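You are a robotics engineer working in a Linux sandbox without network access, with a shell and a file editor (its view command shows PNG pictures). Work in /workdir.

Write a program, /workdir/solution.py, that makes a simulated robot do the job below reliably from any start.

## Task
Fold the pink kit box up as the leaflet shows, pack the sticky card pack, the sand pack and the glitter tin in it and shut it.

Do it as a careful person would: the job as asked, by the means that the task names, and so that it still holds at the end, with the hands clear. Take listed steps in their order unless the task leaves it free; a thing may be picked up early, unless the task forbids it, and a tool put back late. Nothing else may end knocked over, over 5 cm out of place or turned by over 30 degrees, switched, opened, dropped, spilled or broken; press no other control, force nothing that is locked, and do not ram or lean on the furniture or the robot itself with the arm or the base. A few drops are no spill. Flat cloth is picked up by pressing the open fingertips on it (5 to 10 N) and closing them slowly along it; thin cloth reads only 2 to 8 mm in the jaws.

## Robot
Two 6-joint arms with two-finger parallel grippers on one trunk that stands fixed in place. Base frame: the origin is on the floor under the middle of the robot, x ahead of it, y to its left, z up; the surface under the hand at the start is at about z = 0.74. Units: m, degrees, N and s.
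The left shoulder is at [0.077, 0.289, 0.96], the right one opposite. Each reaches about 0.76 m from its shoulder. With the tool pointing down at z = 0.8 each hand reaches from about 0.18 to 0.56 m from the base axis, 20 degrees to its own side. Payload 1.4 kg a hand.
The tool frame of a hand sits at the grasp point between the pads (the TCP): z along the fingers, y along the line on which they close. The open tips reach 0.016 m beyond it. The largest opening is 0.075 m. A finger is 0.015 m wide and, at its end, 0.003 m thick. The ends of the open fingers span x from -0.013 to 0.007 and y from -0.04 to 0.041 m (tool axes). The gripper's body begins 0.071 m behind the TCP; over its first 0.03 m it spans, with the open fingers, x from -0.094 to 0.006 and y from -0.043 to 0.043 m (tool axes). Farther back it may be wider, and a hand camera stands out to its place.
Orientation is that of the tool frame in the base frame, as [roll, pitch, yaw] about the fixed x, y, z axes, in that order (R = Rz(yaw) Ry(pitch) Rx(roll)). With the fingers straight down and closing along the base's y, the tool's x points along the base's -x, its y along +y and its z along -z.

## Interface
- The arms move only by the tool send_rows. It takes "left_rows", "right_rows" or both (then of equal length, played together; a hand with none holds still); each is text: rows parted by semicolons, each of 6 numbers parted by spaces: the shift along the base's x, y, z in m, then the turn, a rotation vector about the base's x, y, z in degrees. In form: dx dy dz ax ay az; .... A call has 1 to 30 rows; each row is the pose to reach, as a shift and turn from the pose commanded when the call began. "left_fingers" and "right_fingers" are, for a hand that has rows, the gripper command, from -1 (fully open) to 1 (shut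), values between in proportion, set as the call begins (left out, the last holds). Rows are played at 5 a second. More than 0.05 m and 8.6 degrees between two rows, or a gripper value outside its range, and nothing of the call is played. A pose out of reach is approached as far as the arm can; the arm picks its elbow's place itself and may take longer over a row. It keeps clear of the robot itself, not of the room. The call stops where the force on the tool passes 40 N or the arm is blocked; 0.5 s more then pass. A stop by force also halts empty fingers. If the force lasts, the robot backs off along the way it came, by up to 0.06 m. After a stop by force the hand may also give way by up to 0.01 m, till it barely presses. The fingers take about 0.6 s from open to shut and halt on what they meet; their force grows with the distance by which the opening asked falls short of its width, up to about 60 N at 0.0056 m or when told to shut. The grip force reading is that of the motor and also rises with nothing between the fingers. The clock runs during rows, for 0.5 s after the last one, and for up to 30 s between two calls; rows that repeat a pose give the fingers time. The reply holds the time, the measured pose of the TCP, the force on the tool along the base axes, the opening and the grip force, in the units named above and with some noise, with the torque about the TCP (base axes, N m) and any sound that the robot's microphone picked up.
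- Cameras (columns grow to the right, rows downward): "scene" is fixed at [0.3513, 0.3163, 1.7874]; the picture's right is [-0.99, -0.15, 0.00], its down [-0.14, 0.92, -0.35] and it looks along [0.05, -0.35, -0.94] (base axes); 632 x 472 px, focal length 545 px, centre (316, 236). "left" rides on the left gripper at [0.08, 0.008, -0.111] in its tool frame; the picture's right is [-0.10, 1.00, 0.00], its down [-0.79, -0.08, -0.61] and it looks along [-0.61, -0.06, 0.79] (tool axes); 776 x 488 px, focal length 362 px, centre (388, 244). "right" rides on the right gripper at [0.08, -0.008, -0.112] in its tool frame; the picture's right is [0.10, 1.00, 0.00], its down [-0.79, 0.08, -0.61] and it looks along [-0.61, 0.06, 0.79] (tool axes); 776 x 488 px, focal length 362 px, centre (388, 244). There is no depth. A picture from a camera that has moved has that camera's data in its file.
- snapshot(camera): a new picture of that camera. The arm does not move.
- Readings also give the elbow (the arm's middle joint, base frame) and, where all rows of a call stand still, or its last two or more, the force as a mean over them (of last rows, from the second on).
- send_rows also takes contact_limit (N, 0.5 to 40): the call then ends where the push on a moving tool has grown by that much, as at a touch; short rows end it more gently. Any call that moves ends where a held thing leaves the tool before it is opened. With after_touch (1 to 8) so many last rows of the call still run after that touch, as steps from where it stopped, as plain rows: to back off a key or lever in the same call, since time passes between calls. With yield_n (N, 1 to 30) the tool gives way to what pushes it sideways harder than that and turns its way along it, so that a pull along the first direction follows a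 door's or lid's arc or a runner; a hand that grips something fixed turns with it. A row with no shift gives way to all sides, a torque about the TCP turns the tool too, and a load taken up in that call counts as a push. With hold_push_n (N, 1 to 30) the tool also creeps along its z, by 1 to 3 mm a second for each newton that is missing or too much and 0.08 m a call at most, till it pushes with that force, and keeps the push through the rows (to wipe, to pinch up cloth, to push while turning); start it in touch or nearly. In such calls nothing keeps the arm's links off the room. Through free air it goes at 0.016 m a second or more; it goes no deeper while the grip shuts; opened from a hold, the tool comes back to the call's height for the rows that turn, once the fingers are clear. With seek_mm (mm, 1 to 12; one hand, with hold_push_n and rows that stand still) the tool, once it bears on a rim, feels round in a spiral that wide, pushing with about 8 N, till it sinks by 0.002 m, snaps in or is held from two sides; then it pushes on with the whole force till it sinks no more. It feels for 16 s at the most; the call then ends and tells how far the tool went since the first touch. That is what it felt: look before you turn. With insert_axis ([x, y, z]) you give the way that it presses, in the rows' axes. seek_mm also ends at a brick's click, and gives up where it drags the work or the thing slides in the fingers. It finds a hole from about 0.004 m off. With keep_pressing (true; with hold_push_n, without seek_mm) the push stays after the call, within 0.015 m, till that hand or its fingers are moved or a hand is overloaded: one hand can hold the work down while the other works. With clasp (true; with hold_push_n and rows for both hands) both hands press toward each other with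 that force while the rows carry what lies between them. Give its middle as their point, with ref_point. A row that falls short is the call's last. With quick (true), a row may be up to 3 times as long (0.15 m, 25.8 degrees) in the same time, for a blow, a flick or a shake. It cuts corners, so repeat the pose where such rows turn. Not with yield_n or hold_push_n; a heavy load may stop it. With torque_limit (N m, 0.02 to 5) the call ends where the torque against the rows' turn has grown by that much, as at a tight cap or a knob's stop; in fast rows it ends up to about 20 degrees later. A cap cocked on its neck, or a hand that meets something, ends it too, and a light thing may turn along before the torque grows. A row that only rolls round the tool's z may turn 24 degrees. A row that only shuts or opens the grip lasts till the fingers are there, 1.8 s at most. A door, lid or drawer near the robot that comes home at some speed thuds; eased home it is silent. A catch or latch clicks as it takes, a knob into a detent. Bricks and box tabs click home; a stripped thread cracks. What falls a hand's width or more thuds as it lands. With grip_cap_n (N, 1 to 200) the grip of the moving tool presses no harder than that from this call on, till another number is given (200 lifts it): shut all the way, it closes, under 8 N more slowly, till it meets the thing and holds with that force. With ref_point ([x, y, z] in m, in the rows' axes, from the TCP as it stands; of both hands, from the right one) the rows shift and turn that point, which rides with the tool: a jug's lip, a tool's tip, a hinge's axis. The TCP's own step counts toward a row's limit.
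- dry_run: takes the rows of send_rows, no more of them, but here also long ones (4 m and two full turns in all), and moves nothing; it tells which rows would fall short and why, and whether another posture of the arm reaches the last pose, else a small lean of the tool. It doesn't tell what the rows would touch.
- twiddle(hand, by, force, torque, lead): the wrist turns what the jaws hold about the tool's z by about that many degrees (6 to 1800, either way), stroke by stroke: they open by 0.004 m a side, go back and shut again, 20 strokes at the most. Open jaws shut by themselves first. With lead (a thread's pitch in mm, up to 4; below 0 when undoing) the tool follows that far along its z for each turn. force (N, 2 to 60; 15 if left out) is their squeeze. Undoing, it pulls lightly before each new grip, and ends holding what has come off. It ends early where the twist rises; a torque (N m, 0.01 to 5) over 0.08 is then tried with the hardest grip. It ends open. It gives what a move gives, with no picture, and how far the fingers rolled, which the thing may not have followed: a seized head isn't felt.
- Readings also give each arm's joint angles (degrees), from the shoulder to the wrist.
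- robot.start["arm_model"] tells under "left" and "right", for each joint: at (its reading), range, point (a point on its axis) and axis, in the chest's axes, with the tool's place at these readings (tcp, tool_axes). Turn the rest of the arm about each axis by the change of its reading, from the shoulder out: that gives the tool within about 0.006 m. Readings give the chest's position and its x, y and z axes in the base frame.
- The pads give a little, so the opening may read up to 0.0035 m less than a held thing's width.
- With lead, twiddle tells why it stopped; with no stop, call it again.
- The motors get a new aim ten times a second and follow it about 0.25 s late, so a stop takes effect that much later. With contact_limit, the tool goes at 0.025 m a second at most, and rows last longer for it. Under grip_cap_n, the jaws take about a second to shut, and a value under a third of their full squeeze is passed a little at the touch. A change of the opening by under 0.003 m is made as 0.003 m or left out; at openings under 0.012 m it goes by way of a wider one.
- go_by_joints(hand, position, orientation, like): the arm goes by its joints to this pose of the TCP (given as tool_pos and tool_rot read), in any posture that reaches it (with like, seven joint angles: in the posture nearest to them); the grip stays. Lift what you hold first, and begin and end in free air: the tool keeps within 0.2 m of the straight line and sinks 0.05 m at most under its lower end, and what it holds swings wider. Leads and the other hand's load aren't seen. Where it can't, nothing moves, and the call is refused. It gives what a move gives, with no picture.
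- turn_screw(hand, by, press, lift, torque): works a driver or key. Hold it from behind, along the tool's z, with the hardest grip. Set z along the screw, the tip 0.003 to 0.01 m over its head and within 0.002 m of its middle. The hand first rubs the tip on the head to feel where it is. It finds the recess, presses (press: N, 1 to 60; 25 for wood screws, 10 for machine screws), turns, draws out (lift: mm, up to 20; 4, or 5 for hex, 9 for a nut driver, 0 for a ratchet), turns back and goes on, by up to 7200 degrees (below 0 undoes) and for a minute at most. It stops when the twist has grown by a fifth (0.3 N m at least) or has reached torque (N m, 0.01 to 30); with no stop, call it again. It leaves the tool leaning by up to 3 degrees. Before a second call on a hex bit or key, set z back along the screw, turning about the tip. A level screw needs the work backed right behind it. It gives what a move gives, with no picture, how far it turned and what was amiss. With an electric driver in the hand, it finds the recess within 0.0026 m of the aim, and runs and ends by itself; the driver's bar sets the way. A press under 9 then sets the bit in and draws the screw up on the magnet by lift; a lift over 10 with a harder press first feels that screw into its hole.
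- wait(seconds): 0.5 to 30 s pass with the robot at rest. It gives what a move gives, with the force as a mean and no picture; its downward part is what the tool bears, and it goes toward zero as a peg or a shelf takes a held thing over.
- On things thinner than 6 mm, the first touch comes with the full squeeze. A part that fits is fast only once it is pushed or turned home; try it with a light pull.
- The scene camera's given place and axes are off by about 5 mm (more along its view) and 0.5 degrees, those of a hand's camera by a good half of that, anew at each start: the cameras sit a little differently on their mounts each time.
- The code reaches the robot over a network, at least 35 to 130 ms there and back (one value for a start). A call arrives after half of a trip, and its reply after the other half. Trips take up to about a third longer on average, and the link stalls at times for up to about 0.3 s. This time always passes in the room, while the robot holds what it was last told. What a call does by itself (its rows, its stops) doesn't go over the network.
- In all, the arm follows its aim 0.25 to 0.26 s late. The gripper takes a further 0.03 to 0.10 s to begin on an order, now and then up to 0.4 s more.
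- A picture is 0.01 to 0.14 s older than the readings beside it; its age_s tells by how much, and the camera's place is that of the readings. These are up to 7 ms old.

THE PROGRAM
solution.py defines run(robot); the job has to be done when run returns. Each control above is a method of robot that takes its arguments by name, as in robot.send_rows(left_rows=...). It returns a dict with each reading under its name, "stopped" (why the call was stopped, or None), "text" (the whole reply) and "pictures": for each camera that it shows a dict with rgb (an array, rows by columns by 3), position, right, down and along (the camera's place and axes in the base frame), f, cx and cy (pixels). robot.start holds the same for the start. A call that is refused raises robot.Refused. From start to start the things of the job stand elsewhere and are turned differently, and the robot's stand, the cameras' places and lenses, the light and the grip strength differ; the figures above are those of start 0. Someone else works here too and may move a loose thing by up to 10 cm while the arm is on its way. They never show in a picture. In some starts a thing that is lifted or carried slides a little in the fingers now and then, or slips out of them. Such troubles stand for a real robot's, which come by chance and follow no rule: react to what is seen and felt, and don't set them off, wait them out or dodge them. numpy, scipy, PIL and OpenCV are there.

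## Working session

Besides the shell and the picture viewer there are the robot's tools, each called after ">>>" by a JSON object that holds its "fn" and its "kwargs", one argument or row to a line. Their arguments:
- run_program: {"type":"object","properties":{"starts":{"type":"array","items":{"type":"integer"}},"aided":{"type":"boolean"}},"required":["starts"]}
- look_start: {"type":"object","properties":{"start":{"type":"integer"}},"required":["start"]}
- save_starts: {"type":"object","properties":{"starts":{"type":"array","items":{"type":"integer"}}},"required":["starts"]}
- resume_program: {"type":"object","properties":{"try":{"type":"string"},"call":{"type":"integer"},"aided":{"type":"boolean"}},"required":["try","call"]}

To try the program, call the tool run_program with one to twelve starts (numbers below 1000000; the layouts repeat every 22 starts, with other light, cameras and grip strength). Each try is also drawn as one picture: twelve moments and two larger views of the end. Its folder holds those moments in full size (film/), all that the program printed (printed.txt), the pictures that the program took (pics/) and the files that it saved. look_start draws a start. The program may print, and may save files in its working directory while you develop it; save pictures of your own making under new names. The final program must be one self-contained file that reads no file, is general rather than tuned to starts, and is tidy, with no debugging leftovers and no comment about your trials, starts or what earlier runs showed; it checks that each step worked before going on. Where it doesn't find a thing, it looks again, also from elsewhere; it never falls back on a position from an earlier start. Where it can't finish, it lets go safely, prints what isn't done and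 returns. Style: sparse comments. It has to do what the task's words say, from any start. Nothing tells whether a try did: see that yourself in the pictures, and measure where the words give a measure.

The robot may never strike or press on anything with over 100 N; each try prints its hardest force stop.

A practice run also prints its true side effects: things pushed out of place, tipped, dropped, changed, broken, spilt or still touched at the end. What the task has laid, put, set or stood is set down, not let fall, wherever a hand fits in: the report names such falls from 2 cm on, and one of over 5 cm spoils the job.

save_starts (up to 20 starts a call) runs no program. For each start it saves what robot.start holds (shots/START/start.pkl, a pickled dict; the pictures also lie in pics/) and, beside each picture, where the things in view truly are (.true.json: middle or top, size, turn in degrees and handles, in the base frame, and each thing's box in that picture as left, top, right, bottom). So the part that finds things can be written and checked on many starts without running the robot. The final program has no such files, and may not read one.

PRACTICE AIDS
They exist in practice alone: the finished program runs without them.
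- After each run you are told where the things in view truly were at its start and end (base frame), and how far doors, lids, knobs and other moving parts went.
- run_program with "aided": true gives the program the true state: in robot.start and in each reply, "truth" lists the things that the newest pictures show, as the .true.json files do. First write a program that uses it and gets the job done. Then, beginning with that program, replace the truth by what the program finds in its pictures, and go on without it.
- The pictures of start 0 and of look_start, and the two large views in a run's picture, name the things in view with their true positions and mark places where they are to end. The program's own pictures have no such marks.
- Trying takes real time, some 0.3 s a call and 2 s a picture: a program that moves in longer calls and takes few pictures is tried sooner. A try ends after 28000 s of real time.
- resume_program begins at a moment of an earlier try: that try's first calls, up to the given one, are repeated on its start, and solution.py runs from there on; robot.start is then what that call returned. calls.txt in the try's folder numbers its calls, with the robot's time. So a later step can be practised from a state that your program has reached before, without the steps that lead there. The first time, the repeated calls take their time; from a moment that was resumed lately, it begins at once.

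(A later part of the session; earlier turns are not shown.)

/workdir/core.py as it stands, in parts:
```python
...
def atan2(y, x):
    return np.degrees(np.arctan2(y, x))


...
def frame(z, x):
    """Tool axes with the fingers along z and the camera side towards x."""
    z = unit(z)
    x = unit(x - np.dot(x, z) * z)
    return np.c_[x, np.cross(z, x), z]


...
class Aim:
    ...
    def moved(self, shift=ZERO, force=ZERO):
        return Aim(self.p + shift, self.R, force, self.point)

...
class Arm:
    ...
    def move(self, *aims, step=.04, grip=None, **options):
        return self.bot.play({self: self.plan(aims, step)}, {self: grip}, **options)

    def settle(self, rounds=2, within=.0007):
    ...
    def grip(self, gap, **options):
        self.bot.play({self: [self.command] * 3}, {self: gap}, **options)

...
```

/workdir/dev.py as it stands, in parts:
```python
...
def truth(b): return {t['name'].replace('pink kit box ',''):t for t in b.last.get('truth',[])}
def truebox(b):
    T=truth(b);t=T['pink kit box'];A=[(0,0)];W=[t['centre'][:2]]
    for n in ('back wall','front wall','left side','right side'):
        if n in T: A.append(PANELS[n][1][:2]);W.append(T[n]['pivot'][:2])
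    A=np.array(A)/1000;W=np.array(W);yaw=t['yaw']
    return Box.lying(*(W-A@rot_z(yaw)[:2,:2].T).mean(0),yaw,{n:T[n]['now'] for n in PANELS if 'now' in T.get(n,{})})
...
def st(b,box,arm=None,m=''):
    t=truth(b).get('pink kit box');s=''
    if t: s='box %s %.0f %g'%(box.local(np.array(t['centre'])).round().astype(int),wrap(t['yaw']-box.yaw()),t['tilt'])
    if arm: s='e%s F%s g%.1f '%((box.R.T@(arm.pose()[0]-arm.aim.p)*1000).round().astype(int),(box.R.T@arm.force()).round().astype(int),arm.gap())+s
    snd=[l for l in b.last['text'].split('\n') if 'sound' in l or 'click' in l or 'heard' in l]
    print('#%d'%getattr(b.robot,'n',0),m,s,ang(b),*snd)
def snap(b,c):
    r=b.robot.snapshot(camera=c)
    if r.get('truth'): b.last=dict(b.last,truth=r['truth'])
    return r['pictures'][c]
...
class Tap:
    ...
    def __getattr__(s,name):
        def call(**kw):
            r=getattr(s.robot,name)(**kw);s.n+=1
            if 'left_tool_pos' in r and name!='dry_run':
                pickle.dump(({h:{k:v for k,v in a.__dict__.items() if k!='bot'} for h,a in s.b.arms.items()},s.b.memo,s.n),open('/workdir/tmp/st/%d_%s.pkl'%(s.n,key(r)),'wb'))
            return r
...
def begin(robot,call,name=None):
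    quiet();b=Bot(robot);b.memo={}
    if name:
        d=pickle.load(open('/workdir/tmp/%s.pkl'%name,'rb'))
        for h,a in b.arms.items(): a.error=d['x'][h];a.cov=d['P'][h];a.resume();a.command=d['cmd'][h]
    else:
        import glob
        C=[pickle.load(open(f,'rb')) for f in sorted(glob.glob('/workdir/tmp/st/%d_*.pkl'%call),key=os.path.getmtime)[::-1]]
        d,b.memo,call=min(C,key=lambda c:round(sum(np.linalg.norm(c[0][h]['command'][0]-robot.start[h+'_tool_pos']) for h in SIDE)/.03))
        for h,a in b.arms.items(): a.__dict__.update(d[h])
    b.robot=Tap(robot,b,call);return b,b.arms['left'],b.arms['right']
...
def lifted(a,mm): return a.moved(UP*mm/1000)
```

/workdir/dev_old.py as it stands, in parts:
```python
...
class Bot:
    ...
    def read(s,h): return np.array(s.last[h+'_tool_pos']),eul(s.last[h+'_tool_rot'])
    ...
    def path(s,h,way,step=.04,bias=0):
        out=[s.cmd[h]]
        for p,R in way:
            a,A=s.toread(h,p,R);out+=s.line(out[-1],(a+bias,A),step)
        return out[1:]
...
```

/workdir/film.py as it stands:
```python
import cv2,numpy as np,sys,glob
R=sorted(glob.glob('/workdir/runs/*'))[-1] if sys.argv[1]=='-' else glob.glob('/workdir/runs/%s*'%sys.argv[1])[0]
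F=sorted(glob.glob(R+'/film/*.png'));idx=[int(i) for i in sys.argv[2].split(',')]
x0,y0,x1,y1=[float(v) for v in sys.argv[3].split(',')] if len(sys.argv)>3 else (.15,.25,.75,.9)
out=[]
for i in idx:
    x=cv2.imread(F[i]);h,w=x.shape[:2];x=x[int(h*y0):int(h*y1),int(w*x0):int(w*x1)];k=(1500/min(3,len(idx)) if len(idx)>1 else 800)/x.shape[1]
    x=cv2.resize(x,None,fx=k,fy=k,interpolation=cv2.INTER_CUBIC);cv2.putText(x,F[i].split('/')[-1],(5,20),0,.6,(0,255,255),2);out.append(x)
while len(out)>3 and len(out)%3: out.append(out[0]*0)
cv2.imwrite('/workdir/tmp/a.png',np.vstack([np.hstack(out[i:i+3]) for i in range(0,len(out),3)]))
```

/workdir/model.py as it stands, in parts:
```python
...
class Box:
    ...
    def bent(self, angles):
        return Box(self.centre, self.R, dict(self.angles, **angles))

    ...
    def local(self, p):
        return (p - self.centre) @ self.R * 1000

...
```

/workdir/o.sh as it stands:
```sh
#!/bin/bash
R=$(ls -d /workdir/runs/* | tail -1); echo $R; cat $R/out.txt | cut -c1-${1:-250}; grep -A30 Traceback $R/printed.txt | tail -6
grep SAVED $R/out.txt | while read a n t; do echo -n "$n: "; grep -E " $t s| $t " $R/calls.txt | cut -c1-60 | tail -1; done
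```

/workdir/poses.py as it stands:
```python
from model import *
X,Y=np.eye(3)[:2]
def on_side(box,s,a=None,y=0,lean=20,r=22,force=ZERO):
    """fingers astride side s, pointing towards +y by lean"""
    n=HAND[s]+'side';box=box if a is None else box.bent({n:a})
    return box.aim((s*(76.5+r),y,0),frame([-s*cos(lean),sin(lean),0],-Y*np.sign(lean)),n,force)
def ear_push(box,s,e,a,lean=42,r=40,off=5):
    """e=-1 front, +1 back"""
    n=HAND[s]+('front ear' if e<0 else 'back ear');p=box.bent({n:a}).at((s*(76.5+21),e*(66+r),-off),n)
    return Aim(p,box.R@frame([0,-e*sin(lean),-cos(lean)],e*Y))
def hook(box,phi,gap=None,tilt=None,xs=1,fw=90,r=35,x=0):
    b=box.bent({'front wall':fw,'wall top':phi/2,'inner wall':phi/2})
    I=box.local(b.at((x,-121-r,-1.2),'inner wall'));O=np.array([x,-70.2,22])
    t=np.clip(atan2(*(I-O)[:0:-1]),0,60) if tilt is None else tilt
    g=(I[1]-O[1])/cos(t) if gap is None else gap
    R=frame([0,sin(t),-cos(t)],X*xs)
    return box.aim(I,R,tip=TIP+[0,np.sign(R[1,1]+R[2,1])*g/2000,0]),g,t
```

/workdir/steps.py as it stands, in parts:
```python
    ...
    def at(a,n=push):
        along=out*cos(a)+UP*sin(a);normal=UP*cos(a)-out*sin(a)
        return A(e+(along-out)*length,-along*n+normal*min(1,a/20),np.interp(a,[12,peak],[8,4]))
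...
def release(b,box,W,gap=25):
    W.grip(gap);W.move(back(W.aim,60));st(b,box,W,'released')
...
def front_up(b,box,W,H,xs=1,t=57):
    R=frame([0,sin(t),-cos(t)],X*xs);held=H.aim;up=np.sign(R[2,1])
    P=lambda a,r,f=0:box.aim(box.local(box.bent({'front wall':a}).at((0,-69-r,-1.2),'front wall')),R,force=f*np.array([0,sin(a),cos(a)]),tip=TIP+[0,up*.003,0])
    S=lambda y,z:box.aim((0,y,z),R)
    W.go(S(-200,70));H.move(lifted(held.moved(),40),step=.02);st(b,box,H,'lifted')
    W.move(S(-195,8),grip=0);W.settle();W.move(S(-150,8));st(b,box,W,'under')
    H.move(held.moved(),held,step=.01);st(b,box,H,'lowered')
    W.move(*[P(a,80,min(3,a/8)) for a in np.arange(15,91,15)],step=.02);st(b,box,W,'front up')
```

```bash
cd /workdir && ./o.sh
```

```text
/workdir/runs/035_start1
#96 released e[-5  2 -1] F[ 1 -1 -3] g25.1 box [0 0 1] 0 0 lbe=92 lfe=-11 ls=85 rbe=-11 rs=79
#101 taken e[-3  1  1] F[ 0  2 -6] g2.1 box [-4 -1  1] 1 0 lbe=92 ls=84 rbe=-11 rfe=-11 rs=88
#105 90 e[ 2  3 -2] F[0 0 2] g0.0 box [-4 -1  1] 1 0 lbe=92 ls=84 rbe=82 rfe=-11 rs=87
#107 160 e[-2  2 -1] F[ 1 -1  0] g0.0 box [-4 -1  1] 1 0 lbe=92 ls=84 rbe=167 rfe=-11 rs=87
#108 ear done e[-7 -1 -1] F[ 2 -2 -3] g0.0 box [-4 -1  1] 1 0 lbe=92 ls=84 rbe=95 rfe=-11 rs=87
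#111 released e[-4  6  2] F[ 1 -4  4] g25.1 box [-4 -1  1] 1 0 lbe=92 ls=84 rbe=95 rfe=-11 rs=84
#117 taken e[-1  0 -1] F[0 0 0] g2.1 box [-2  0  1] 0 0 lbe=92 lfe=-11 ls=89 rbe=95 rs=84
#121 90 e[ 0 -1 -2] F[ 0  1 -2] g0.0 box [-2  0  1] 0 0 lbe=92 lfe=90 ls=89 rbe=95 rfe=-11 rs=84
#123 156 e[ 2 -1  0] F[-1  1 -2] g0.0 box [-2  1  0] 0 0 lbe=92 lfe=154 ls=89 rbe=95 rfe=-11 rs=84
#124 ear done e[-4  0  0] F[1 0 1] g0.0 box [-2  1  0] 0 0 lbe=92 lfe=88 ls=89 rbe=95 rfe=-11
#127 released e[-4 -2 -3] F[2 3 8] g25.1 box [-4  0  1] 0 0 lbe=92 lfe=88 ls=85 rbe=95 rfe=-11 rs=84
#132 taken e[-1  0 -1] F[1 0 2] g2.1 box [-1 -1  1] 0 0 lbe=92 lfe=88 ls=85 rbe=94 rfe=-11 rs=87
#136 90 e[ 2 -3 -1] F[-1  3 -3] g0.0 box [-1  0  0] 0 0 lbe=92 lfe=88 ls=85 rbe=94 rfe=89 rs=87
#138 156 e[-4 -5  0] F[ 1  4 -4] g0.0 box [-1  1  0] 0 0 lbe=92 lfe=88 ls=85 rbe=94 rfe=147 rs=87
#139 ear done e[-4  1  1] F[1 0 0] g0.0 box [-1  1  1] 0 0 lbe=92 lfe=88 ls=85 rbe=94 rfe=84 rs=87
#141 lifted e[-6  0  0] F[ 1 -2 -4] g2.1 box [-4  0 25] 0 13 lbe=92 lfe=88 rbe=94 rfe=84 rs=74
#145 under e[ 6 -2 -1] F[-3  4 -2] g0.0 box [-1  4 23] -1 13 lbe=92 lfe=88 rbe=94 rfe=84 rs=74
#146 lowered e[ 0  3 -2] F[ 0 -1 -8] g2.1 box [-1  4  1] -1 0 fw=8 iw=3 lbe=92 lfe=88 ls=85 rbe=94 rfe=84 rs=88 wt=4
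#147 front up e[1 2 2] F[ 0  1 -1] g0.0 box [-1  4  0] -1 0 fw=82 iw=6 lbe=92 lfe=88 ls=84 rbe=94 rfe=89 rs=88 wt=8
```

```bash
cd /workdir && cat >> steps.py <<'E'
def roll_in(b,box,W,xs=1):
    def A(phi,f=6,**k):
        a,g,t=hook(box,phi,xs=xs,**k);a.force=box.R@np.array([0,cos(phi),-sin(phi)])*f if phi<90 else -UP*f*sin(phi);return a,g
    a,g=A(8,gap=58,tilt=57,f=3);W.move(a,grip=g,step=.01);st(b,box,W,'open')
    for phi in (30,50,70,90,105,120,135,150,165,180):
        a,g=A(phi,**({'gap':58,'tilt':57} if phi<40 else {}));W.move(a,a,grip=g if phi<180 else 0,step=.01,grip_cap_n=40);st(b,box,W,'%d %.0f %.0f'%(phi,g,b.last[W.hand+'_gripper_force']))
E
cat > solution.py <<'E'
import sys
sys.path.insert(0,'/workdir')
from steps import *
def run(robot):
    b,L,R=begin(robot,147);box=truebox(b)
    roll_in(b,box,L)
    print(b.last['text'])
    L.grip(30);st(b,box,L,'opened');L.move(lifted(L.aim,70));st(b,box,L,'up')
E
```

```text
(no output)
```

>>> {"fn": "resume_program", "kwargs": {
  "try": "035_start1",
  "call": 147,
  "aided": true
}}

```text
start 1: the program ran to its end; ended at 229 s after 13 calls; force stops 0; side effects: kit box inner is still touched; kit box right side is still touched; picture: runs/036_start1/film.png
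truly, at the start (base frame, m): pink kit box middle [0.416, -0.038, 0.741], turned -92.0 degrees; sticky card pack middle [0.37, -0.352, 0.748], turned 7.0 degrees; pink kit box inside top [0.417, -0.038, 0.743], turned -92.0 degrees; sand pack middle [0.609, 0.262, 0.749], turned 132.0 degrees; glitter tin middle [0.383, 0.231, 0.749], turned -76.0 degrees; pink kit box right front ear middle [0.319, -0.134, 0.741], turned to -0.0 degrees (shut 90.0, open 0.0); pink kit box right side middle [0.413, -0.137, 0.741], turned to -0.0 degrees (shut 90.0, open 0.0); pink kit box front wall middle [0.324, -0.035, 0.741], turned to -0.0 degrees (shut 90.0, open 0.0); pink kit box right back ear middle [0.504, -0.139, 0.741], turned to 0.0 degrees (shut 90.0, open 0.0); pink kit box wall top middle [0.298, -0.035, 0.741], turned to -0.0 degrees (shut 90.0, open 0.0); pink kit box left front ear middle [0.324, 0.064, 0.741], turned to -0.0 degrees (shut 90.0, open 0.0); pink kit box inner wall middle [0.273, -0.034, 0.741], turned to 0.0 degrees (shut 90.0, open 0.0); pink kit box left side middle [0.419, 0.061, 0.741], turned to -0.0 degrees (shut 90.0, open 0.0); pink kit box back wall middle [0.507, -0.04, 0.741], turned to -0.0 degrees (shut 90.0, open 0.0); pink kit box right lid wing middle [0.594, -0.132, 0.741], turned to 0.0 degrees (shut 90.0, open 0.0); pink kit box left back ear middle [0.51, 0.058, 0.741], turned to 0.0 degrees (shut 90.0, open 0.0)
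truly, at the end (base frame, m): pink kit box middle [0.42, -0.013, 0.743], turned -178.0 degrees; sticky card pack middle [0.37, -0.352, 0.748], turned 7.0 degrees; pink kit box inside top [0.42, -0.015, 0.745], turned -178.0 degrees; sand pack middle [0.609, 0.262, 0.749], turned 132.0 degrees; glitter tin middle [0.383, 0.231, 0.749], turned -76.0 degrees; pink kit box inner wall middle [0.416, 0.069, 0.816], turned to 3.6 degrees (shut 90.0, open 0.0); pink kit box right back ear middle [0.37, -0.079, 0.765], turned to 94.5 degrees (shut 90.0, open 0.0); pink kit box right side middle [0.342, -0.016, 0.764], turned to 89.0 degrees (shut 90.0, open 0.0); pink kit box wall top middle [0.416, 0.066, 0.791], turned to 4.1 degrees (shut 90.0, open 0.0); pink kit box front wall middle [0.417, 0.061, 0.766], turned to 77.2 degrees (shut 90.0, open 0.0); pink kit box left front ear middle [0.468, 0.055, 0.77], turned to 87.6 degrees (shut 90.0, open 0.0); pink kit box right front ear middle [0.369, 0.051, 0.765], turned to 88.6 degrees (shut 90.0, open 0.0); pink kit box back wall middle [0.423, -0.105, 0.743], turned to 0.0 degrees (shut 90.0, open 0.0); pink kit box left side middle [0.498, -0.011, 0.768], turned to 83.9 degrees (shut 90.0, open 0.0); pink kit box left back ear middle [0.475, -0.077, 0.77], turned to 91.7 degrees (shut 90.0, open 0.0); pink kit box right lid wing middle [0.336, -0.197, 0.742], turned to 1.3 degrees (shut 90.0, open 0.0)
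truly, parts that move: pink kit box right front ear turns from 90 (shut) to 0 (open) degrees: -0 at the start, -10.7 to 147.5 on the way, 88.6 at the end; pink kit box right side turns from 90 (shut) to 0 (open) degrees: -0 at the start, -0 to 89.1 on the way, 89 at the end; pink kit box front wall turns from 90 (shut) to 0 (open) degrees: -0 at the start, -0 to 90.1 on the way, 77.2 at the end; pink kit box right back ear turns from 90 (shut) to 0 (open) degrees: 0 at the start, -10.9 to 168.2 on the way, 94.5 at the end; pink kit box wall top turns from 90 (shut) to 0 (open) degrees: -0 at the start, -1.5 to 7.5 on the way, 4.1 at the end; pink kit box left front ear turns from 90 (shut) to 0 (open) degrees: -0 at the start, -11.1 to 154.6 on the way, 87.6 at the end; pink kit box inner wall turns from 90 (shut) to 0 (open) degrees: 0 at the start, -1.4 to 6.4 on the way, 3.6 at the end; pink kit box left side turns from 90 (shut) to 0 (open) degrees: -0 at the start, -0 to 89 on the way, 83.9 at the end
```

```bash
cd /workdir && ./o.sh
```

```text
/workdir/runs/036_start1
#148 open e[1 2 5] F[-1  2 -1] g57.7 box [0 0 0] 0 0 fw=62 lbe=92 lfe=88 ls=84 rbe=94 rfe=87 rs=88
#149 30 58 0 e[-1  2 -2] F[ 1  0 -1] g58.0 box [0 0 0] 0 0 fw=73 lbe=92 lfe=88 ls=84 rbe=94 rfe=88 rs=88
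#150 50 60 1 e[  2  -4 -15] F[-1  4  1] g61.2 box [0 0 0] 0 0 fw=58 lbe=92 lfe=88 ls=84 rbe=94 rfe=86 rs=88
#151 70 56 0 e[  0  -5 -13] F[0 1 0] g56.1 box [-1  1  0] 0 0 fw=56 lbe=92 lfe=88 ls=84 rbe=94 rfe=86 rs=88
#152 90 50 1 e[  0  -9 -13] F[0 2 0] g50.1 box [-1  1  0] -1 0 fw=58 lbe=92 lfe=88 ls=84 rbe=94 rfe=86 rs=88 wt=2
#153 105 45 0 e[ 0 -8 -9] F[ 0  1 -2] g45.3 box [-1  1  1] 0 1 fw=61 lbe=92 lfe=88 ls=84 rbe=94 rfe=87 rs=88
#154 120 39 0 e[-1 -7 -6] F[ 0  1 -2] g39.3 box [-1  1  1] 0 0 fw=71 lbe=92 lfe=88 ls=84 rbe=94 rfe=88 rs=88 wt=2
#155 135 33 0 e[-1 -5 -5] F[0 1 3] g33.4 box [-1  1  1] 0 0 fw=80 iw=2 lbe=92 lfe=88 ls=84 rbe=94 rfe=89 rs=88 wt=3
#156 150 27 1 e[ 0 -6 -1] F[0 2 3] g26.5 box [-1  1  0] 0 0 fw=81 iw=3 lbe=92 lfe=88 ls=84 rbe=94 rfe=89 rs=88 wt=4
#157 165 18 2 e[-1 -8  3] F[ 0  3 -2] g19.6 box [-1  1  0] 0 0 fw=77 iw=5 lbe=92 lfe=88 ls=84 rbe=94 rfe=88 rs=88 wt=6
#158 180 9 46 e[-2 -3  7] F[ 0  1 -4] g4.4 box [-1  0  0] 0 0 fw=90 lbe=92 lfe=90 ls=84 rbe=94 rfe=90 rs=88
time: 226.7
left_tool_pos: [0.4218, 0.0602, 0.7775]
left_tool_rot: [179.2, -3.3, -175.4]
left_contact_force: [8.3, -3.9, 9.8]
left_moment: [0.33, 0.37, -0.16]
left_finger_gap: 0.0044
left_gripper_force: 45.6
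left_joint angles: [29.8, 58.4, 0.0, 64.8, 60.0, 88.8, 34.4]
left_elbow: [0.2719, 0.1779, 1.0978]
right_tool_pos: [0.3356, -0.0473, 0.7865]
right_tool_rot: [-176.2, 32.6, -86.8]
right_contact_force: [-1.6, -2.1, 13.0]
right_moment: [-0.11, 0.02, -0.14]
right_finger_gap: 0.0021
right_gripper_force: 58.3
right_joint angles: [36.8, 24.7, 0.0, 125.0, 7.5, 65.7, -50.4]
right_elbow: [0.164, -0.2222, 1.2]
left joints allow a turn about the tool's z of: [160.0, -80.0]
chest position: [-0.0003, -0.0, 0.9599]
chest axes: [[1.0, 0.0, 0.0003], [0.0, 1.0, 0.0001], [-0.0003, -0.0001, 1.0]]
#159 opened e[ 0 -5  5] F[ 0  2 -1] g30.6 box [-1  0  0] 0 0 fw=74 iw=4 lbe=92 lfe=88 ls=84 rbe=94 rfe=88 rs=88 wt=5
#160 up e[-5 -2  0] F[ 2  1 -2] g30.4 box [-1  0  2] 0 1 fw=78 iw=4 lbe=92 lfe=88 ls=84 rbe=94 rfe=89 rs=89 wt=4
```

```bash
cd /workdir && python3 - <<'E'
s=open('steps.py').read()
s=s[:s.index('def roll_in')]+'''def rolling(box,phi,xs=1,r=26,gap=None,M=.3):
    wt=min(phi*.6,90);iw=phi-wt;bx=box.bent({'front wall':90,'wall top':wt,'inner wall':iw})
    I=box.local(bx.at((0,-121-r,-1.2),'inner wall'));zo=min(26,I[2])
    t=np.clip(atan2(I[2]-zo,I[1]+70.2),0,57);g=min((I[1]+70.2)/cos(t) if phi>60 else 99,phi*.75) if gap is None else gap
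    R=frame([0,sin(t),-cos(t)],X*xs);Fi=M*1000/(r+7*(phi<130));Fo=max(0,(M*1000-Fi*(r+7*cos(iw)+45*cos(phi)))/26)
    return box.aim(I,R,force=[0,Fi*cos(phi)+Fo*.7,-Fi*sin(phi)],tip=TIP+[0,np.sign(R[1,1]+R[2,1])*(g/2+np.interp(phi,[20,60],[3,0]))/1000,0]),g
def roll_in(b,box,W,xs=1):
    for phi in np.arange(0,181,15):
        a,g=rolling(box,phi,xs);W.move(a,grip=g if phi<180 else 0,step=.006,grip_cap_n=40 if phi==180 else 200);st(b,box,W,'%d %.0f %.0f'%(phi,g,b.last[W.hand+'_gripper_force']))
'''
s=s.replace("P(a,80,min(3,a/8))","P(a,78,min(4,a/6))")
open('steps.py','w').write(s)
E
cat > solution.py <<'E'
import sys
sys.path.insert(0,'/workdir')
from steps import *
def run(robot):
    b,L,R=begin(robot,147);box=truebox(b)
    roll_in(b,box,L)
    print(b.last['text'].split('chest axes')[1])
    L.move(L.aim.moved(),grip=30,grip_cap_n=200);st(b,box,L,'opened');L.move(lifted(L.aim,70));st(b,box,L,'up')
E
```

```text
(no output)
```

>>> {"fn": "resume_program", "kwargs": {
  "try": "035_start1",
  "call": 147,
  "aided": true
}}

```text
start 1: the program ran to its end; ended at 231 s after 15 calls; force stops 0; side effects: kit box right side is still touched; picture: runs/037_start1/film.png
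truly, at the start (base frame, m): pink kit box middle [0.416, -0.038, 0.741], turned -92.0 degrees; sticky card pack middle [0.37, -0.352, 0.748], turned 7.0 degrees; pink kit box inside top [0.417, -0.038, 0.743], turned -92.0 degrees; sand pack middle [0.609, 0.262, 0.749], turned 132.0 degrees; glitter tin middle [0.383, 0.231, 0.749], turned -76.0 degrees; pink kit box right front ear middle [0.319, -0.134, 0.741], turned to -0.0 degrees (shut 90.0, open 0.0); pink kit box right side middle [0.413, -0.137, 0.741], turned to -0.0 degrees (shut 90.0, open 0.0); pink kit box front wall middle [0.324, -0.035, 0.741], turned to -0.0 degrees (shut 90.0, open 0.0); pink kit box right back ear middle [0.504, -0.139, 0.741], turned to 0.0 degrees (shut 90.0, open 0.0); pink kit box wall top middle [0.298, -0.035, 0.741], turned to -0.0 degrees (shut 90.0, open 0.0); pink kit box left front ear middle [0.324, 0.064, 0.741], turned to -0.0 degrees (shut 90.0, open 0.0); pink kit box inner wall middle [0.273, -0.034, 0.741], turned to 0.0 degrees (shut 90.0, open 0.0); pink kit box left side middle [0.419, 0.061, 0.741], turned to -0.0 degrees (shut 90.0, open 0.0); pink kit box back wall middle [0.507, -0.04, 0.741], turned to -0.0 degrees (shut 90.0, open 0.0); pink kit box right lid wing middle [0.594, -0.132, 0.741], turned to 0.0 degrees (shut 90.0, open 0.0); pink kit box left back ear middle [0.51, 0.058, 0.741], turned to 0.0 degrees (shut 90.0, open 0.0)
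truly, at the end (base frame, m): pink kit box middle [0.419, -0.014, 0.742], turned -178.0 degrees; sticky card pack middle [0.37, -0.352, 0.748], turned 7.0 degrees; pink kit box inside top [0.419, -0.016, 0.744], turned -178.0 degrees; sand pack middle [0.609, 0.262, 0.749], turned 132.0 degrees; glitter tin middle [0.383, 0.231, 0.749], turned -76.0 degrees; pink kit box right back ear middle [0.369, -0.079, 0.765], turned to 94.5 degrees (shut 90.0, open 0.0); pink kit box right side middle [0.342, -0.016, 0.764], turned to 88.4 degrees (shut 90.0, open 0.0); pink kit box wall top middle [0.417, 0.052, 0.788], turned to 75.7 degrees (shut 90.0, open 0.0); pink kit box inner wall middle [0.417, 0.048, 0.766], turned to 103.1 degrees (shut 90.0, open 0.0); pink kit box front wall middle [0.417, 0.055, 0.765], turned to 89.6 degrees (shut 90.0, open 0.0); pink kit box left front ear middle [0.466, 0.053, 0.766], turned to 89.6 degrees (shut 90.0, open 0.0); pink kit box right front ear middle [0.369, 0.051, 0.765], turned to 89.7 degrees (shut 90.0, open 0.0); pink kit box back wall middle [0.422, -0.106, 0.742], turned to 0.0 degrees (shut 90.0, open 0.0); pink kit box left side middle [0.496, -0.012, 0.765], turned to 88.5 degrees (shut 90.0, open 0.0); pink kit box left back ear middle [0.472, -0.077, 0.765], turned to 91.7 degrees (shut 90.0, open 0.0); pink kit box right lid wing middle [0.335, -0.197, 0.742], turned to 1.3 degrees (shut 90.0, open 0.0)
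truly, parts that move: pink kit box right front ear turns from 90 (shut) to 0 (open) degrees: -0 at the start, -0 to 106.1 on the way, 89.7 at the end; pink kit box right side turns from 90 (shut) to 0 (open) degrees: -0 at the start, -0 to 89.1 on the way, 88.4 at the end; pink kit box front wall turns from 90 (shut) to 0 (open) degrees: -0 at the start, -0 to 91.2 on the way, 89.6 at the end; pink kit box right back ear turns from 90 (shut) to 0 (open) degrees: 0 at the start, 0 to 94.5 on the way, 94.5 at the end; pink kit box wall top turns from 90 (shut) to 0 (open) degrees: -0 at the start, -0 to 92 on the way, 75.7 at the end; pink kit box left front ear turns from 90 (shut) to 0 (open) degrees: -0 at the start, -0 to 99.6 on the way, 89.6 at the end; pink kit box inner wall turns from 90 (shut) to 0 (open) degrees: 0 at the start, 0 to 104.3 on the way, 103.1 at the end; pink kit box left side turns from 90 (shut) to 0 (open) degrees: -0 at the start, -0 to 89.4 on the way, 88.5 at the end
```

```bash
cd /workdir && ./o.sh
```

```text
/workdir/runs/037_start1
#148 0 0 45 e[2 6 3] F[0 1 2] g0.0 box [0 0 0] 0 0 fw=88 iw=6 lbe=92 lfe=89 ls=84 rbe=94 rfe=89 rs=88 wt=7
#149 15 11 0 e[2 5 2] F[ 0  2 -1] g10.8 box [0 0 0] 0 0 fw=91 iw=9 lbe=92 lfe=91 ls=84 rbe=94 rfe=90 rs=88 wt=11
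#150 30 22 1 e[2 5 3] F[ 0  2 -4] g23.2 box [0 0 0] 0 0 fw=91 iw=13 lbe=92 lfe=91 ls=84 rbe=94 rfe=90 rs=88 wt=18
#151 45 34 1 e[2 0 2] F[-1  8 -8] g34.3 box [0 0 0] 0 0 fw=91 iw=12 lbe=92 lfe=98 ls=84 rbe=94 rfe=103 rs=88 wt=23
#152 60 45 3 e[ 1  1 -3] F[ 0  1 -5] g45.8 box [0 0 0] 0 0 fw=91 iw=13 lbe=92 lfe=100 ls=84 rbe=94 rfe=106 rs=88 wt=45
#153 75 44 2 e[ 0  0 -3] F[ 0  1 -7] g45.5 box [0 0 0] 0 0 fw=91 iw=13 lbe=92 lfe=98 ls=84 rbe=94 rfe=97 rs=88 wt=61
#154 90 41 2 e[ 0 -2 -3] F[ 0  0 -7] g40.7 box [0 0 0] 0 0 fw=91 iw=13 lbe=92 lfe=98 ls=87 rbe=94 rfe=92 rs=88 wt=76
#155 105 37 1 e[ 0  0 -2] F[ 0  0 -6] g37.0 box [0 0 1] 0 0 fw=91 iw=17 lbe=92 lfe=97 ls=89 rbe=94 rfe=92 rs=88 wt=84
#156 120 32 1 e[ 1  1 -1] F[ 0  1 -4] g32.2 box [0 0 1] 0 1 fw=91 iw=27 lbe=92 lfe=94 ls=89 rbe=94 rfe=92 rs=89 wt=90
#157 135 27 2 e[ 0  1 -2] F[ 0  0 -2] g27.6 box [0 1 1] 0 1 fw=90 iw=45 lbe=92 lfe=93 ls=89 rbe=94 rfe=92 rs=89 wt=91
#158 150 22 2 e[0 0 0] F[ 0  1 -4] g22.1 box [0 1 1] 0 1 fw=89 iw=59 lbe=92 lfe=91 ls=89 rbe=94 rfe=90 rs=89 wt=92
STOP stopped in row 1 (left hand): the held thing left the tool; the commanded pose is now the measured one []
#159 165 16 0 e[0 0 0] F[0 0 0] g15.9 box [0 1 1] -1 0 fw=90 iw=104 lbe=92 lfe=90 ls=88 rbe=94 rfe=90 rs=88 wt=75
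#160 180 9 38 e[-2  2  2] F[ 1  2 -4] g8.7 box [0 1 1] 0 0 fw=90 iw=104 lbe=92 lfe=90 ls=88 rbe=94 rfe=90 rs=88 wt=76
: [[1.0, 0.0, 0.0001], [0.0, 1.0, 0.0], [-0.0001, 0.0, 1.0]]
#161 opened e[1 0 0] F[-1  0  2] g29.9 box [0 1 1] 0 0 fw=90 iw=103 lbe=92 lfe=90 ls=88 rbe=94 rfe=90 rs=88 wt=76
#162 up e[-5  3 -1] F[ 1 -1  1] g29.9 box [0 1 1] 0 0 fw=90 iw=103 lbe=92 lfe=90 ls=88 rbe=94 rfe=90 rs=88 wt=76
```

```bash
cd /workdir && tail -5 runs/037_start1/calls.txt | cut -c1-300; ls runs/037_start1/film; python3 film.py - 3,7,11 .25,.3,.7,.85
```

```text
158 225.6 s send_rows
159 227.8 s send_rows
160 228.8 s send_rows
161 230.1 s send_rows
162 231.3 s send_rows
00_211s.png
01_211s.png
02_211s.png
03_223s.png
04_223s.png
05_223s.png
06_223s.png
07_223s.png
08_223s.png
09_231s.png
10_231s.png
11_231s.png
```

View /workdir/tmp/a.png

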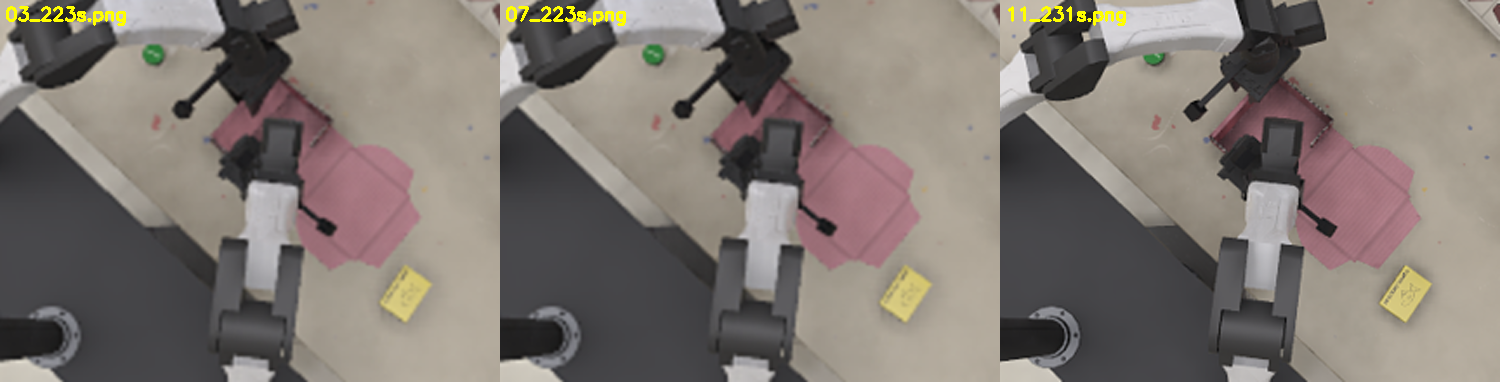

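```bash
cd /workdir && cat > solution.py <<'E'
import sys
sys.path.insert(0,'/workdir')
from steps import *
def run(robot):
    b,L,R=begin(robot,158);box=truebox(b)
    def T(): print([l for l in b.last['text'].split('\n') if not l.startswith(('left','right','chest','time'))],[k for k in b.last if not k.startswith(('left','right','chest','time'))])
    for phi in (165,180):
        a,g=rolling(box,phi,1);L.move(a,grip=g if phi<180 else 0,step=.006,grip_cap_n=40 if phi==180 else 200);st(b,box,L,phi);T()
    L.move(L.aim.moved(),grip=30,grip_cap_n=200);L.move(lifted(L.aim,60));st(b,box,L,'up')
    Rr=frame(-UP,X)
    for x in (0,):
        P=lambda z,f=0:box.aim((x,-64.5,z),Rr,force=-UP*f)
        L.move(P(60),grip=0);L.settle();L.move(P(46),step=.004);st(b,box,L,'touch')
        for f in (5,10,15,20,25): L.move(P(46,f),P(46,f));st(b,box,L,f);T()
        L.move(P(46),P(90));st(b,box,L,'off')
    print(truth(b)['inner wall'],truth(b)['wall top'],truth(b)['pink kit box'])
    R.move(R.aim.moved());release(b,box,R)
    L.move(box.aim((0,-20,110),frame([0,.0,-1],Y)));snap(b,'left')
E
```

```text
(no output)
```

>>> {"fn": "resume_program", "kwargs": {
  "try": "037_start1",
  "call": 158,
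  "aided": true
}}

```text
start 1: the program ran to its end; ended at 248 s after 19 calls; force stops 0; side effects: none; picture: runs/038_start1/film.png
truly, at the start (base frame, m): pink kit box middle [0.416, -0.038, 0.741], turned -92.0 degrees; sticky card pack middle [0.37, -0.352, 0.748], turned 7.0 degrees; pink kit box inside top [0.417, -0.038, 0.743], turned -92.0 degrees; sand pack middle [0.609, 0.262, 0.749], turned 132.0 degrees; glitter tin middle [0.383, 0.231, 0.749], turned -76.0 degrees; pink kit box right front ear middle [0.319, -0.134, 0.741], turned to -0.0 degrees (shut 90.0, open 0.0); pink kit box right side middle [0.413, -0.137, 0.741], turned to -0.0 degrees (shut 90.0, open 0.0); pink kit box front wall middle [0.324, -0.035, 0.741], turned to -0.0 degrees (shut 90.0, open 0.0); pink kit box right back ear middle [0.504, -0.139, 0.741], turned to 0.0 degrees (shut 90.0, open 0.0); pink kit box wall top middle [0.298, -0.035, 0.741], turned to -0.0 degrees (shut 90.0, open 0.0); pink kit box left front ear middle [0.324, 0.064, 0.741], turned to -0.0 degrees (shut 90.0, open 0.0); pink kit box inner wall middle [0.273, -0.034, 0.741], turned to 0.0 degrees (shut 90.0, open 0.0); pink kit box left side middle [0.419, 0.061, 0.741], turned to -0.0 degrees (shut 90.0, open 0.0); pink kit box back wall middle [0.507, -0.04, 0.741], turned to -0.0 degrees (shut 90.0, open 0.0); pink kit box right lid wing middle [0.594, -0.132, 0.741], turned to 0.0 degrees (shut 90.0, open 0.0); pink kit box left back ear middle [0.51, 0.058, 0.741], turned to 0.0 degrees (shut 90.0, open 0.0)
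truly, at the end (base frame, m): pink kit box middle [0.418, -0.011, 0.742], turned -178.0 degrees; sticky card pack middle [0.37, -0.352, 0.748], turned 7.0 degrees; pink kit box inside top [0.418, -0.013, 0.743], turned -178.0 degrees; sand pack middle [0.609, 0.262, 0.749], turned 132.0 degrees; glitter tin middle [0.383, 0.231, 0.749], turned -76.0 degrees; pink kit box right back ear middle [0.368, -0.077, 0.766], turned to 94.5 degrees (shut 90.0, open 0.0); pink kit box inner wall middle [0.415, 0.066, 0.795], turned to 45.8 degrees (shut 90.0, open 0.0); pink kit box right side middle [0.34, -0.014, 0.764], turned to 84.6 degrees (shut 90.0, open 0.0); pink kit box wall top middle [0.414, 0.085, 0.78], turned to 49.8 degrees (shut 90.0, open 0.0); pink kit box left front ear middle [0.466, 0.058, 0.767], turned to 87.6 degrees (shut 90.0, open 0.0); pink kit box right front ear middle [0.365, 0.056, 0.767], turned to 83.6 degrees (shut 90.0, open 0.0); pink kit box front wall middle [0.415, 0.072, 0.759], turned to 51.3 degrees (shut 90.0, open 0.0); pink kit box back wall middle [0.422, -0.103, 0.742], turned to 0.0 degrees (shut 90.0, open 0.0); pink kit box left side middle [0.497, -0.008, 0.764], turned to 84.8 degrees (shut 90.0, open 0.0); pink kit box left back ear middle [0.474, -0.074, 0.766], turned to 91.7 degrees (shut 90.0, open 0.0); pink kit box right lid wing middle [0.337, -0.196, 0.742], turned to 1.3 degrees (shut 90.0, open 0.0)
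truly, parts that move: pink kit box right front ear turns from 90 (shut) to 0 (open) degrees: -0 at the start, -0 to 106.1 on the way, 83.6 at the end; pink kit box right side turns from 90 (shut) to 0 (open) degrees: -0 at the start, -0 to 89.1 on the way, 84.6 at the end; pink kit box front wall turns from 90 (shut) to 0 (open) degrees: -0 at the start, -0 to 91.2 on the way, 51.3 at the end; pink kit box right back ear turns from 90 (shut) to 0 (open) degrees: 0 at the start, 0 to 94.5 on the way, 94.5 at the end; pink kit box wall top turns from 90 (shut) to 0 (open) degrees: -0 at the start, -0 to 92 on the way, 49.8 at the end; pink kit box left front ear turns from 90 (shut) to 0 (open) degrees: -0 at the start, -0 to 101 on the way, 87.6 at the end; pink kit box inner wall turns from 90 (shut) to 0 (open) degrees: 0 at the start, 0 to 93.7 on the way, 45.8 at the end; pink kit box left side turns from 90 (shut) to 0 (open) degrees: -0 at the start, -0 to 89.4 on the way, 84.8 at the end
```

```bash
cd /workdir && ./o.sh 900; ls runs/038*/pics
```

```text
/workdir/runs/038_start1
#159 165 e[1 1 2] F[ 0  2 -5] g16.6 box [ 0 -1  0] 0 0 fw=90 iw=75 lbe=92 lfe=91 ls=89 rbe=94 rfe=91 rs=89 wt=87
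[] ['stopped', 'text', 'truth', 'pictures']
#160 180 e[1 4 4] F[ 0  2 -3] g13.6 box [ 0 -1  0] 0 0 fw=90 iw=94 lbe=92 lfe=91 ls=88 rbe=94 rfe=92 rs=88 wt=74
[] ['stopped', 'text', 'truth', 'pictures']
#162 up e[-5  2  0] F[ 2  0 -2] g30.6 box [ 0 -1  0] 0 0 fw=52 iw=46 lbe=92 lfe=88 ls=85 rbe=94 rfe=86 rs=88 wt=50
#166 touch e[1 3 2] F[ 0  0 -3] g0.0 box [ 0 -1  0] 0 0 fw=51 iw=58 lbe=92 lfe=89 ls=87 rbe=94 rfe=86 rs=88 wt=61
#167 5 e[1 6 2] F[ 0 -2 -7] g0.0 box [ 0 -1  0] 0 0 fw=54 iw=58 lbe=92 lfe=93 ls=88 rbe=94 rfe=90 rs=88 wt=61
[] ['stopped', 'text', 'truth', 'pictures']
#168 10 e[1 7 1] F[  0  -1 -10] g0.0 box [ 0 -1  0] 0 0 fw=56 iw=58 lbe=92 lfe=95 ls=88 rbe=94 rfe=93 rs=88 wt=61
[] ['stopped', 'text', 'truth', 'pictures']
#169 15 e[1 8 1] F[  1  -1 -21] g0.0 box [ 0 -1  0] 0 0 fw=58 iw=59 lbe=92 lfe=97 ls=88 rbe=94 rfe=94 rs=88 wt=60
[] ['stopped', 'text', 'truth', 'pictures']
#170 20 e[ 1 10  0] F[ -1  -2 -18] g0.0 box [ 0 -1  0] 0 0 fw=60 iw=61 lbe=92 lfe=100 ls=89 rbe=94 rfe=97 rs=89 wt=58
[] ['stopped', 'text', 'truth', 'pictures']
#171 25 e[ 3  9 -2] F[ -2  -2 -17] g0.0 box [ 0 -1  0] 0 0 fw=62 iw=61 lbe=92 lfe=101 ls=89 rbe=94 rfe=98 rs=89 wt=58
[] ['stopped', 'text', 'truth', 'pictures']
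#172 off e[-1  5 -1] F[ 0 -1  6] g0.0 box [ 0 -1  0] 0 0 fw=52 iw=46 lbe=92 lfe=88 ls=85 rbe=94 rfe=86 rs=88 wt=50
{'name': 'pink kit box inner wall', 'centre': [0.417, 0.064, 0.796], 'handles': [[0.417, 0.052, 0.803]], 'moves': 'turns', 'axis': [1.0, 0.03, 0.0], 'pivot': [0.416, 0.082, 0.783], 'now': 45.8, 'shut_open': [90.0, 0.0]} {'name': 'pink kit box wall top', 'centre': [0.416, 0.083, 0.78], 'moves': 'turns', 'axis': [1.0, 0.03, 0.0], 'pivot': [0.416, 0.084, 0.777], 'now': 49.9, 'shut_open': [90.0, 0.0]} {'name': 'pink kit box', 'centre': [0.419, -0.013, 0.741], 'size': [0.153, 0.138, 0.003], 'yaw': -178.0, 'tilt': 0, 'foot_top_z': [0.74, 0.743]}
#175 released e[-8 -2  2] F[ 1 -2 -5] g25.1 box [ 1 -3  1] 0 0 fw=51 iw=46 lbe=92 lfe=88 ls=85 rbe=94 rfe=84 rs=85 wt=50
STOP None ['left hand out of reach, approached as far as the arm can: row 13 (row 13: joint 6 at its end (1 is at the shoulder); short by 0.004 m and 4.0 degrees)']
217_left.json
217_left.png
```

```bash
cd /workdir && cat > solution.py <<'E'
import sys
sys.path.insert(0,'/workdir')
from steps import *
def run(robot):
    b,L,R=begin(robot,162);box=truebox(b)
    def T(): print([l for l in b.last['text'].split('\n') if not l.startswith(('left','right','chest','time'))])
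    Rr=frame(-UP,X);st(b,box,L,'start')
    for x in (0,):
        P=lambda z,f=0:box.aim((x,-64.5,z),Rr,force=-UP*f)
        L.move(P(60),grip=0);L.settle();L.move(P(46),step=.004);st(b,box,L,'touch')
        for f in (5,10,15,20,25): L.move(P(46,f),P(46,f));st(b,box,L,f);T()
        L.move(P(46),P(90));st(b,box,L,'off')
    print(truth(b)['inner wall'],truth(b)['wall top'],truth(b)['pink kit box'])
    L.move(box.aim((0,-150,150),frame([0,.5,-1],X)));R.move(R.aim.moved());release(b,box,R)
    R.move(box.aim((0,10,80),frame([0,-.2,-1],Y)));snap(b,'right')
E
```

```text
(no output)
```

>>> {"fn": "resume_program", "kwargs": {
  "try": "037_start1",
  "call": 162,
  "aided": true
}}

```text
start 1: the program ran to its end; ended at 249 s after 16 calls; force stops 0; side effects: none; picture: runs/039_start1/film.png
truly, at the start (base frame, m): pink kit box middle [0.416, -0.038, 0.741], turned -92.0 degrees; sticky card pack middle [0.37, -0.352, 0.748], turned 7.0 degrees; pink kit box inside top [0.417, -0.038, 0.743], turned -92.0 degrees; sand pack middle [0.609, 0.262, 0.749], turned 132.0 degrees; glitter tin middle [0.383, 0.231, 0.749], turned -76.0 degrees; pink kit box right front ear middle [0.319, -0.134, 0.741], turned to -0.0 degrees (shut 90.0, open 0.0); pink kit box right side middle [0.413, -0.137, 0.741], turned to -0.0 degrees (shut 90.0, open 0.0); pink kit box front wall middle [0.324, -0.035, 0.741], turned to -0.0 degrees (shut 90.0, open 0.0); pink kit box right back ear middle [0.504, -0.139, 0.741], turned to 0.0 degrees (shut 90.0, open 0.0); pink kit box wall top middle [0.298, -0.035, 0.741], turned to -0.0 degrees (shut 90.0, open 0.0); pink kit box left front ear middle [0.324, 0.064, 0.741], turned to -0.0 degrees (shut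 90.0, open 0.0); pink kit box inner wall middle [0.273, -0.034, 0.741], turned to 0.0 degrees (shut 90.0, open 0.0); pink kit box left side middle [0.419, 0.061, 0.741], turned to -0.0 degrees (shut 90.0, open 0.0); pink kit box back wall middle [0.507, -0.04, 0.741], turned to -0.0 degrees (shut 90.0, open 0.0); pink kit box right lid wing middle [0.594, -0.132, 0.741], turned to 0.0 degrees (shut 90.0, open 0.0); pink kit box left back ear middle [0.51, 0.058, 0.741], turned to 0.0 degrees (shut 90.0, open 0.0)
truly, at the end (base frame, m): pink kit box middle [0.423, -0.008, 0.742], turned -178.0 degrees; sticky card pack middle [0.37, -0.352, 0.748], turned 7.0 degrees; pink kit box inside top [0.423, -0.01, 0.743], turned -178.0 degrees; sand pack middle [0.609, 0.262, 0.749], turned 132.0 degrees; glitter tin middle [0.383, 0.231, 0.749], turned -76.0 degrees; pink kit box wall top middle [0.421, 0.058, 0.787], turned to 80.5 degrees (shut 90.0, open 0.0); pink kit box inner wall middle [0.421, 0.054, 0.765], turned to 98.4 degrees (shut 90.0, open 0.0); pink kit box left side middle [0.5, -0.006, 0.764], turned to 88.7 degrees (shut 90.0, open 0.0); pink kit box left back ear middle [0.476, -0.072, 0.765], turned to 91.7 degrees (shut 90.0, open 0.0); pink kit box front wall middle [0.421, 0.061, 0.764], turned to 89.4 degrees (shut 90.0, open 0.0); pink kit box right back ear middle [0.373, -0.074, 0.765], turned to 94.5 degrees (shut 90.0, open 0.0); pink kit box right side middle [0.346, -0.011, 0.764], turned to 88.6 degrees (shut 90.0, open 0.0); pink kit box left front ear middle [0.469, 0.059, 0.765], turned to 89.6 degrees (shut 90.0, open 0.0); pink kit box right front ear middle [0.372, 0.056, 0.765], turned to 89.9 degrees (shut 90.0, open 0.0); pink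 kit box back wall middle [0.426, -0.1, 0.742], turned to -0.0 degrees (shut 90.0, open 0.0); pink kit box lid middle [0.428, -0.187, 0.742], turned to 0.0 degrees (shut 90.0, open 0.0)
truly, parts that move: pink kit box right front ear turns from 90 (shut) to 0 (open) degrees: -0 at the start, -0 to 89.9 on the way, 89.9 at the end; pink kit box right side turns from 90 (shut) to 0 (open) degrees: -0 at the start, -0 to 89.1 on the way, 88.6 at the end; pink kit box front wall turns from 90 (shut) to 0 (open) degrees: -0 at the start, -0 to 89.7 on the way, 89.4 at the end; pink kit box right back ear turns from 90 (shut) to 0 (open) degrees: 0 at the start, 0 to 94.5 on the way, 94.5 at the end; pink kit box wall top turns from 90 (shut) to 0 (open) degrees: -0 at the start, -0 to 92 on the way, 80.5 at the end; pink kit box left front ear turns from 90 (shut) to 0 (open) degrees: -0 at the start, -0 to 89.6 on the way, 89.6 at the end; pink kit box inner wall turns from 90 (shut) to 0 (open) degrees: 0 at the start, 0 to 104.3 on the way, 98.4 at the end; pink kit box left side turns from 90 (shut) to 0 (open) degrees: -0 at the start, -0 to 89.3 on the way, 88.7 at the end
```

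```bash
cd /workdir && ./o.sh 900; ls runs/039*/pics
```

```text
/workdir/runs/039_start1
#162 start e[-3  2 11] F[  3   0 -17] g29.9 box [0 0 1] 0 0 fw=90 iw=103 lbe=92 ls=88 rbe=94 rs=88 wt=76
#166 touch e[ 2  1 12] F[  1   0 -16] g0.0 box [0 0 1] 0 0 fw=90 iw=103 lbe=92 ls=88 rbe=94 rs=88 wt=76
#167 5 e[0 0 7] F[  2   0 -18] g0.0 box [0 0 1] 0 0 fw=90 iw=103 lbe=92 ls=88 rbe=94 rs=88 wt=76
[]
#168 10 e[-1  0  3] F[  1   0 -16] g0.0 box [0 0 1] 0 0 fw=90 iw=103 lbe=92 ls=88 rbe=94 rs=88 wt=76
[]
#169 15 e[-2 -1  3] F[  1   0 -19] g0.0 box [0 0 0] 0 0 fw=90 iw=101 lbe=92 ls=89 rbe=94 rs=88 wt=78
[]
#170 20 e[-1 -1  2] F[  0   1 -22] g0.0 box [0 0 0] 0 0 fw=90 iw=99 lbe=92 ls=89 rbe=94 rs=88 wt=80
[]
#171 25 e[-1 -2  2] F[  0   1 -27] g0.0 box [0 0 0] 0 0 fw=90 iw=98 lbe=92 ls=89 rbe=94 rs=88 wt=80 heard: click, click
['heard: click, click']
#172 off e[-2  0  9] F[  2   0 -13] g0.0 box [0 0 1] -1 0 fw=89 iw=98 lbe=92 ls=89 rbe=94 rs=89 wt=80
{'name': 'pink kit box inner wall', 'centre': [0.417, 0.048, 0.766], 'handles': [[0.417, 0.048, 0.752]], 'moves': 'turns', 'axis': [1.0, 0.03, 0.01], 'pivot': [0.417, 0.049, 0.788], 'now': 98.4, 'shut_open': [90.0, 0.0]} {'name': 'pink kit box wall top', 'centre': [0.417, 0.052, 0.788], 'moves': 'turns', 'axis': [1.0, 0.03, 0.01], 'pivot': [0.417, 0.056, 0.787], 'now': 80.5, 'shut_open': [90.0, 0.0]} {'name': 'pink kit box', 'centre': [0.419, -0.014, 0.742], 'size': [0.153, 0.138, 0.003], 'yaw': -179.0, 'tilt': 0, 'foot_top_z': [0.74, 0.744]}
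#176 released e[-15 -11   8] F[ 2 -1 -9] g25.1 box [-4 -6  1] 0 0 fw=89 iw=98 lbe=92 ls=89 rbe=94 rs=89 wt=80
218_right.json
218_right.png
```

```bash
cd /workdir && python3 - <<'E'
s=open('dev.py').read()
s=s.replace("s.b.memo,s.n),open","dict(s.b.memo,at=np.r_[r['left_tool_pos'],r['right_tool_pos']]),s.n),open")
s=s.replace("key=lambda c:round(sum(np.linalg.norm(c[0][h]['command'][0]-robot.start[h+'_tool_pos']) for h in SIDE)/.03))","key=lambda c:np.linalg.norm(c[1]['at']-np.r_[robot.start['left_tool_pos'],robot.start['right_tool_pos']]) if 'at' in c[1] else .002+round(sum(np.linalg.norm(c[0][h]['command'][0]-robot.start[h+'_tool_pos']) for h in SIDE)/.03))")
open('dev.py','w').write(s)
E
cat > solution.py <<'E'
import sys
sys.path.insert(0,'/workdir')
from steps import *
def run(robot):
    b,L,R=begin(robot,147);box=truebox(b)
    for phi in np.arange(0,166,15):
        a,g=rolling(box,phi,1);L.move(a,grip=g,step=.006)
    st(b,box,L,'165')
    a,g=rolling(box,180,1);L.move(a.moved(force=-UP*3),step=.006,grip=0,grip_cap_n=40);L.grip(0);st(b,box,L,'pinch %s'%b.last['left_gripper_force'])
    L.grip(0,grip_cap_n=20);st(b,box,L,'less %s'%b.last['left_gripper_force'])
    for f in (10,18,24,30):
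        L.move(a.moved(force=-UP*f),a.moved(force=-UP*f));st(b,box,L,f)
    L.move(a.moved(force=-UP*3));L.grip(30,grip_cap_n=200);st(b,box,L,'opened');L.move(lifted(L.aim,50));st(b,box,L,'up')
    Rr=frame(-UP,X);P=lambda z,f=0:box.aim((0,-64.5,z),Rr,force=-UP*f)
    L.move(P(60),grip=0);L.settle();L.move(P(46),step=.004);st(b,box,L,'touch')
    for f in (5,10,15,20,25): L.move(P(46,f),P(46,f));st(b,box,L,f)
    L.move(P(46),P(90));st(b,box,L,'off')
E
```

```text
(no output)
```

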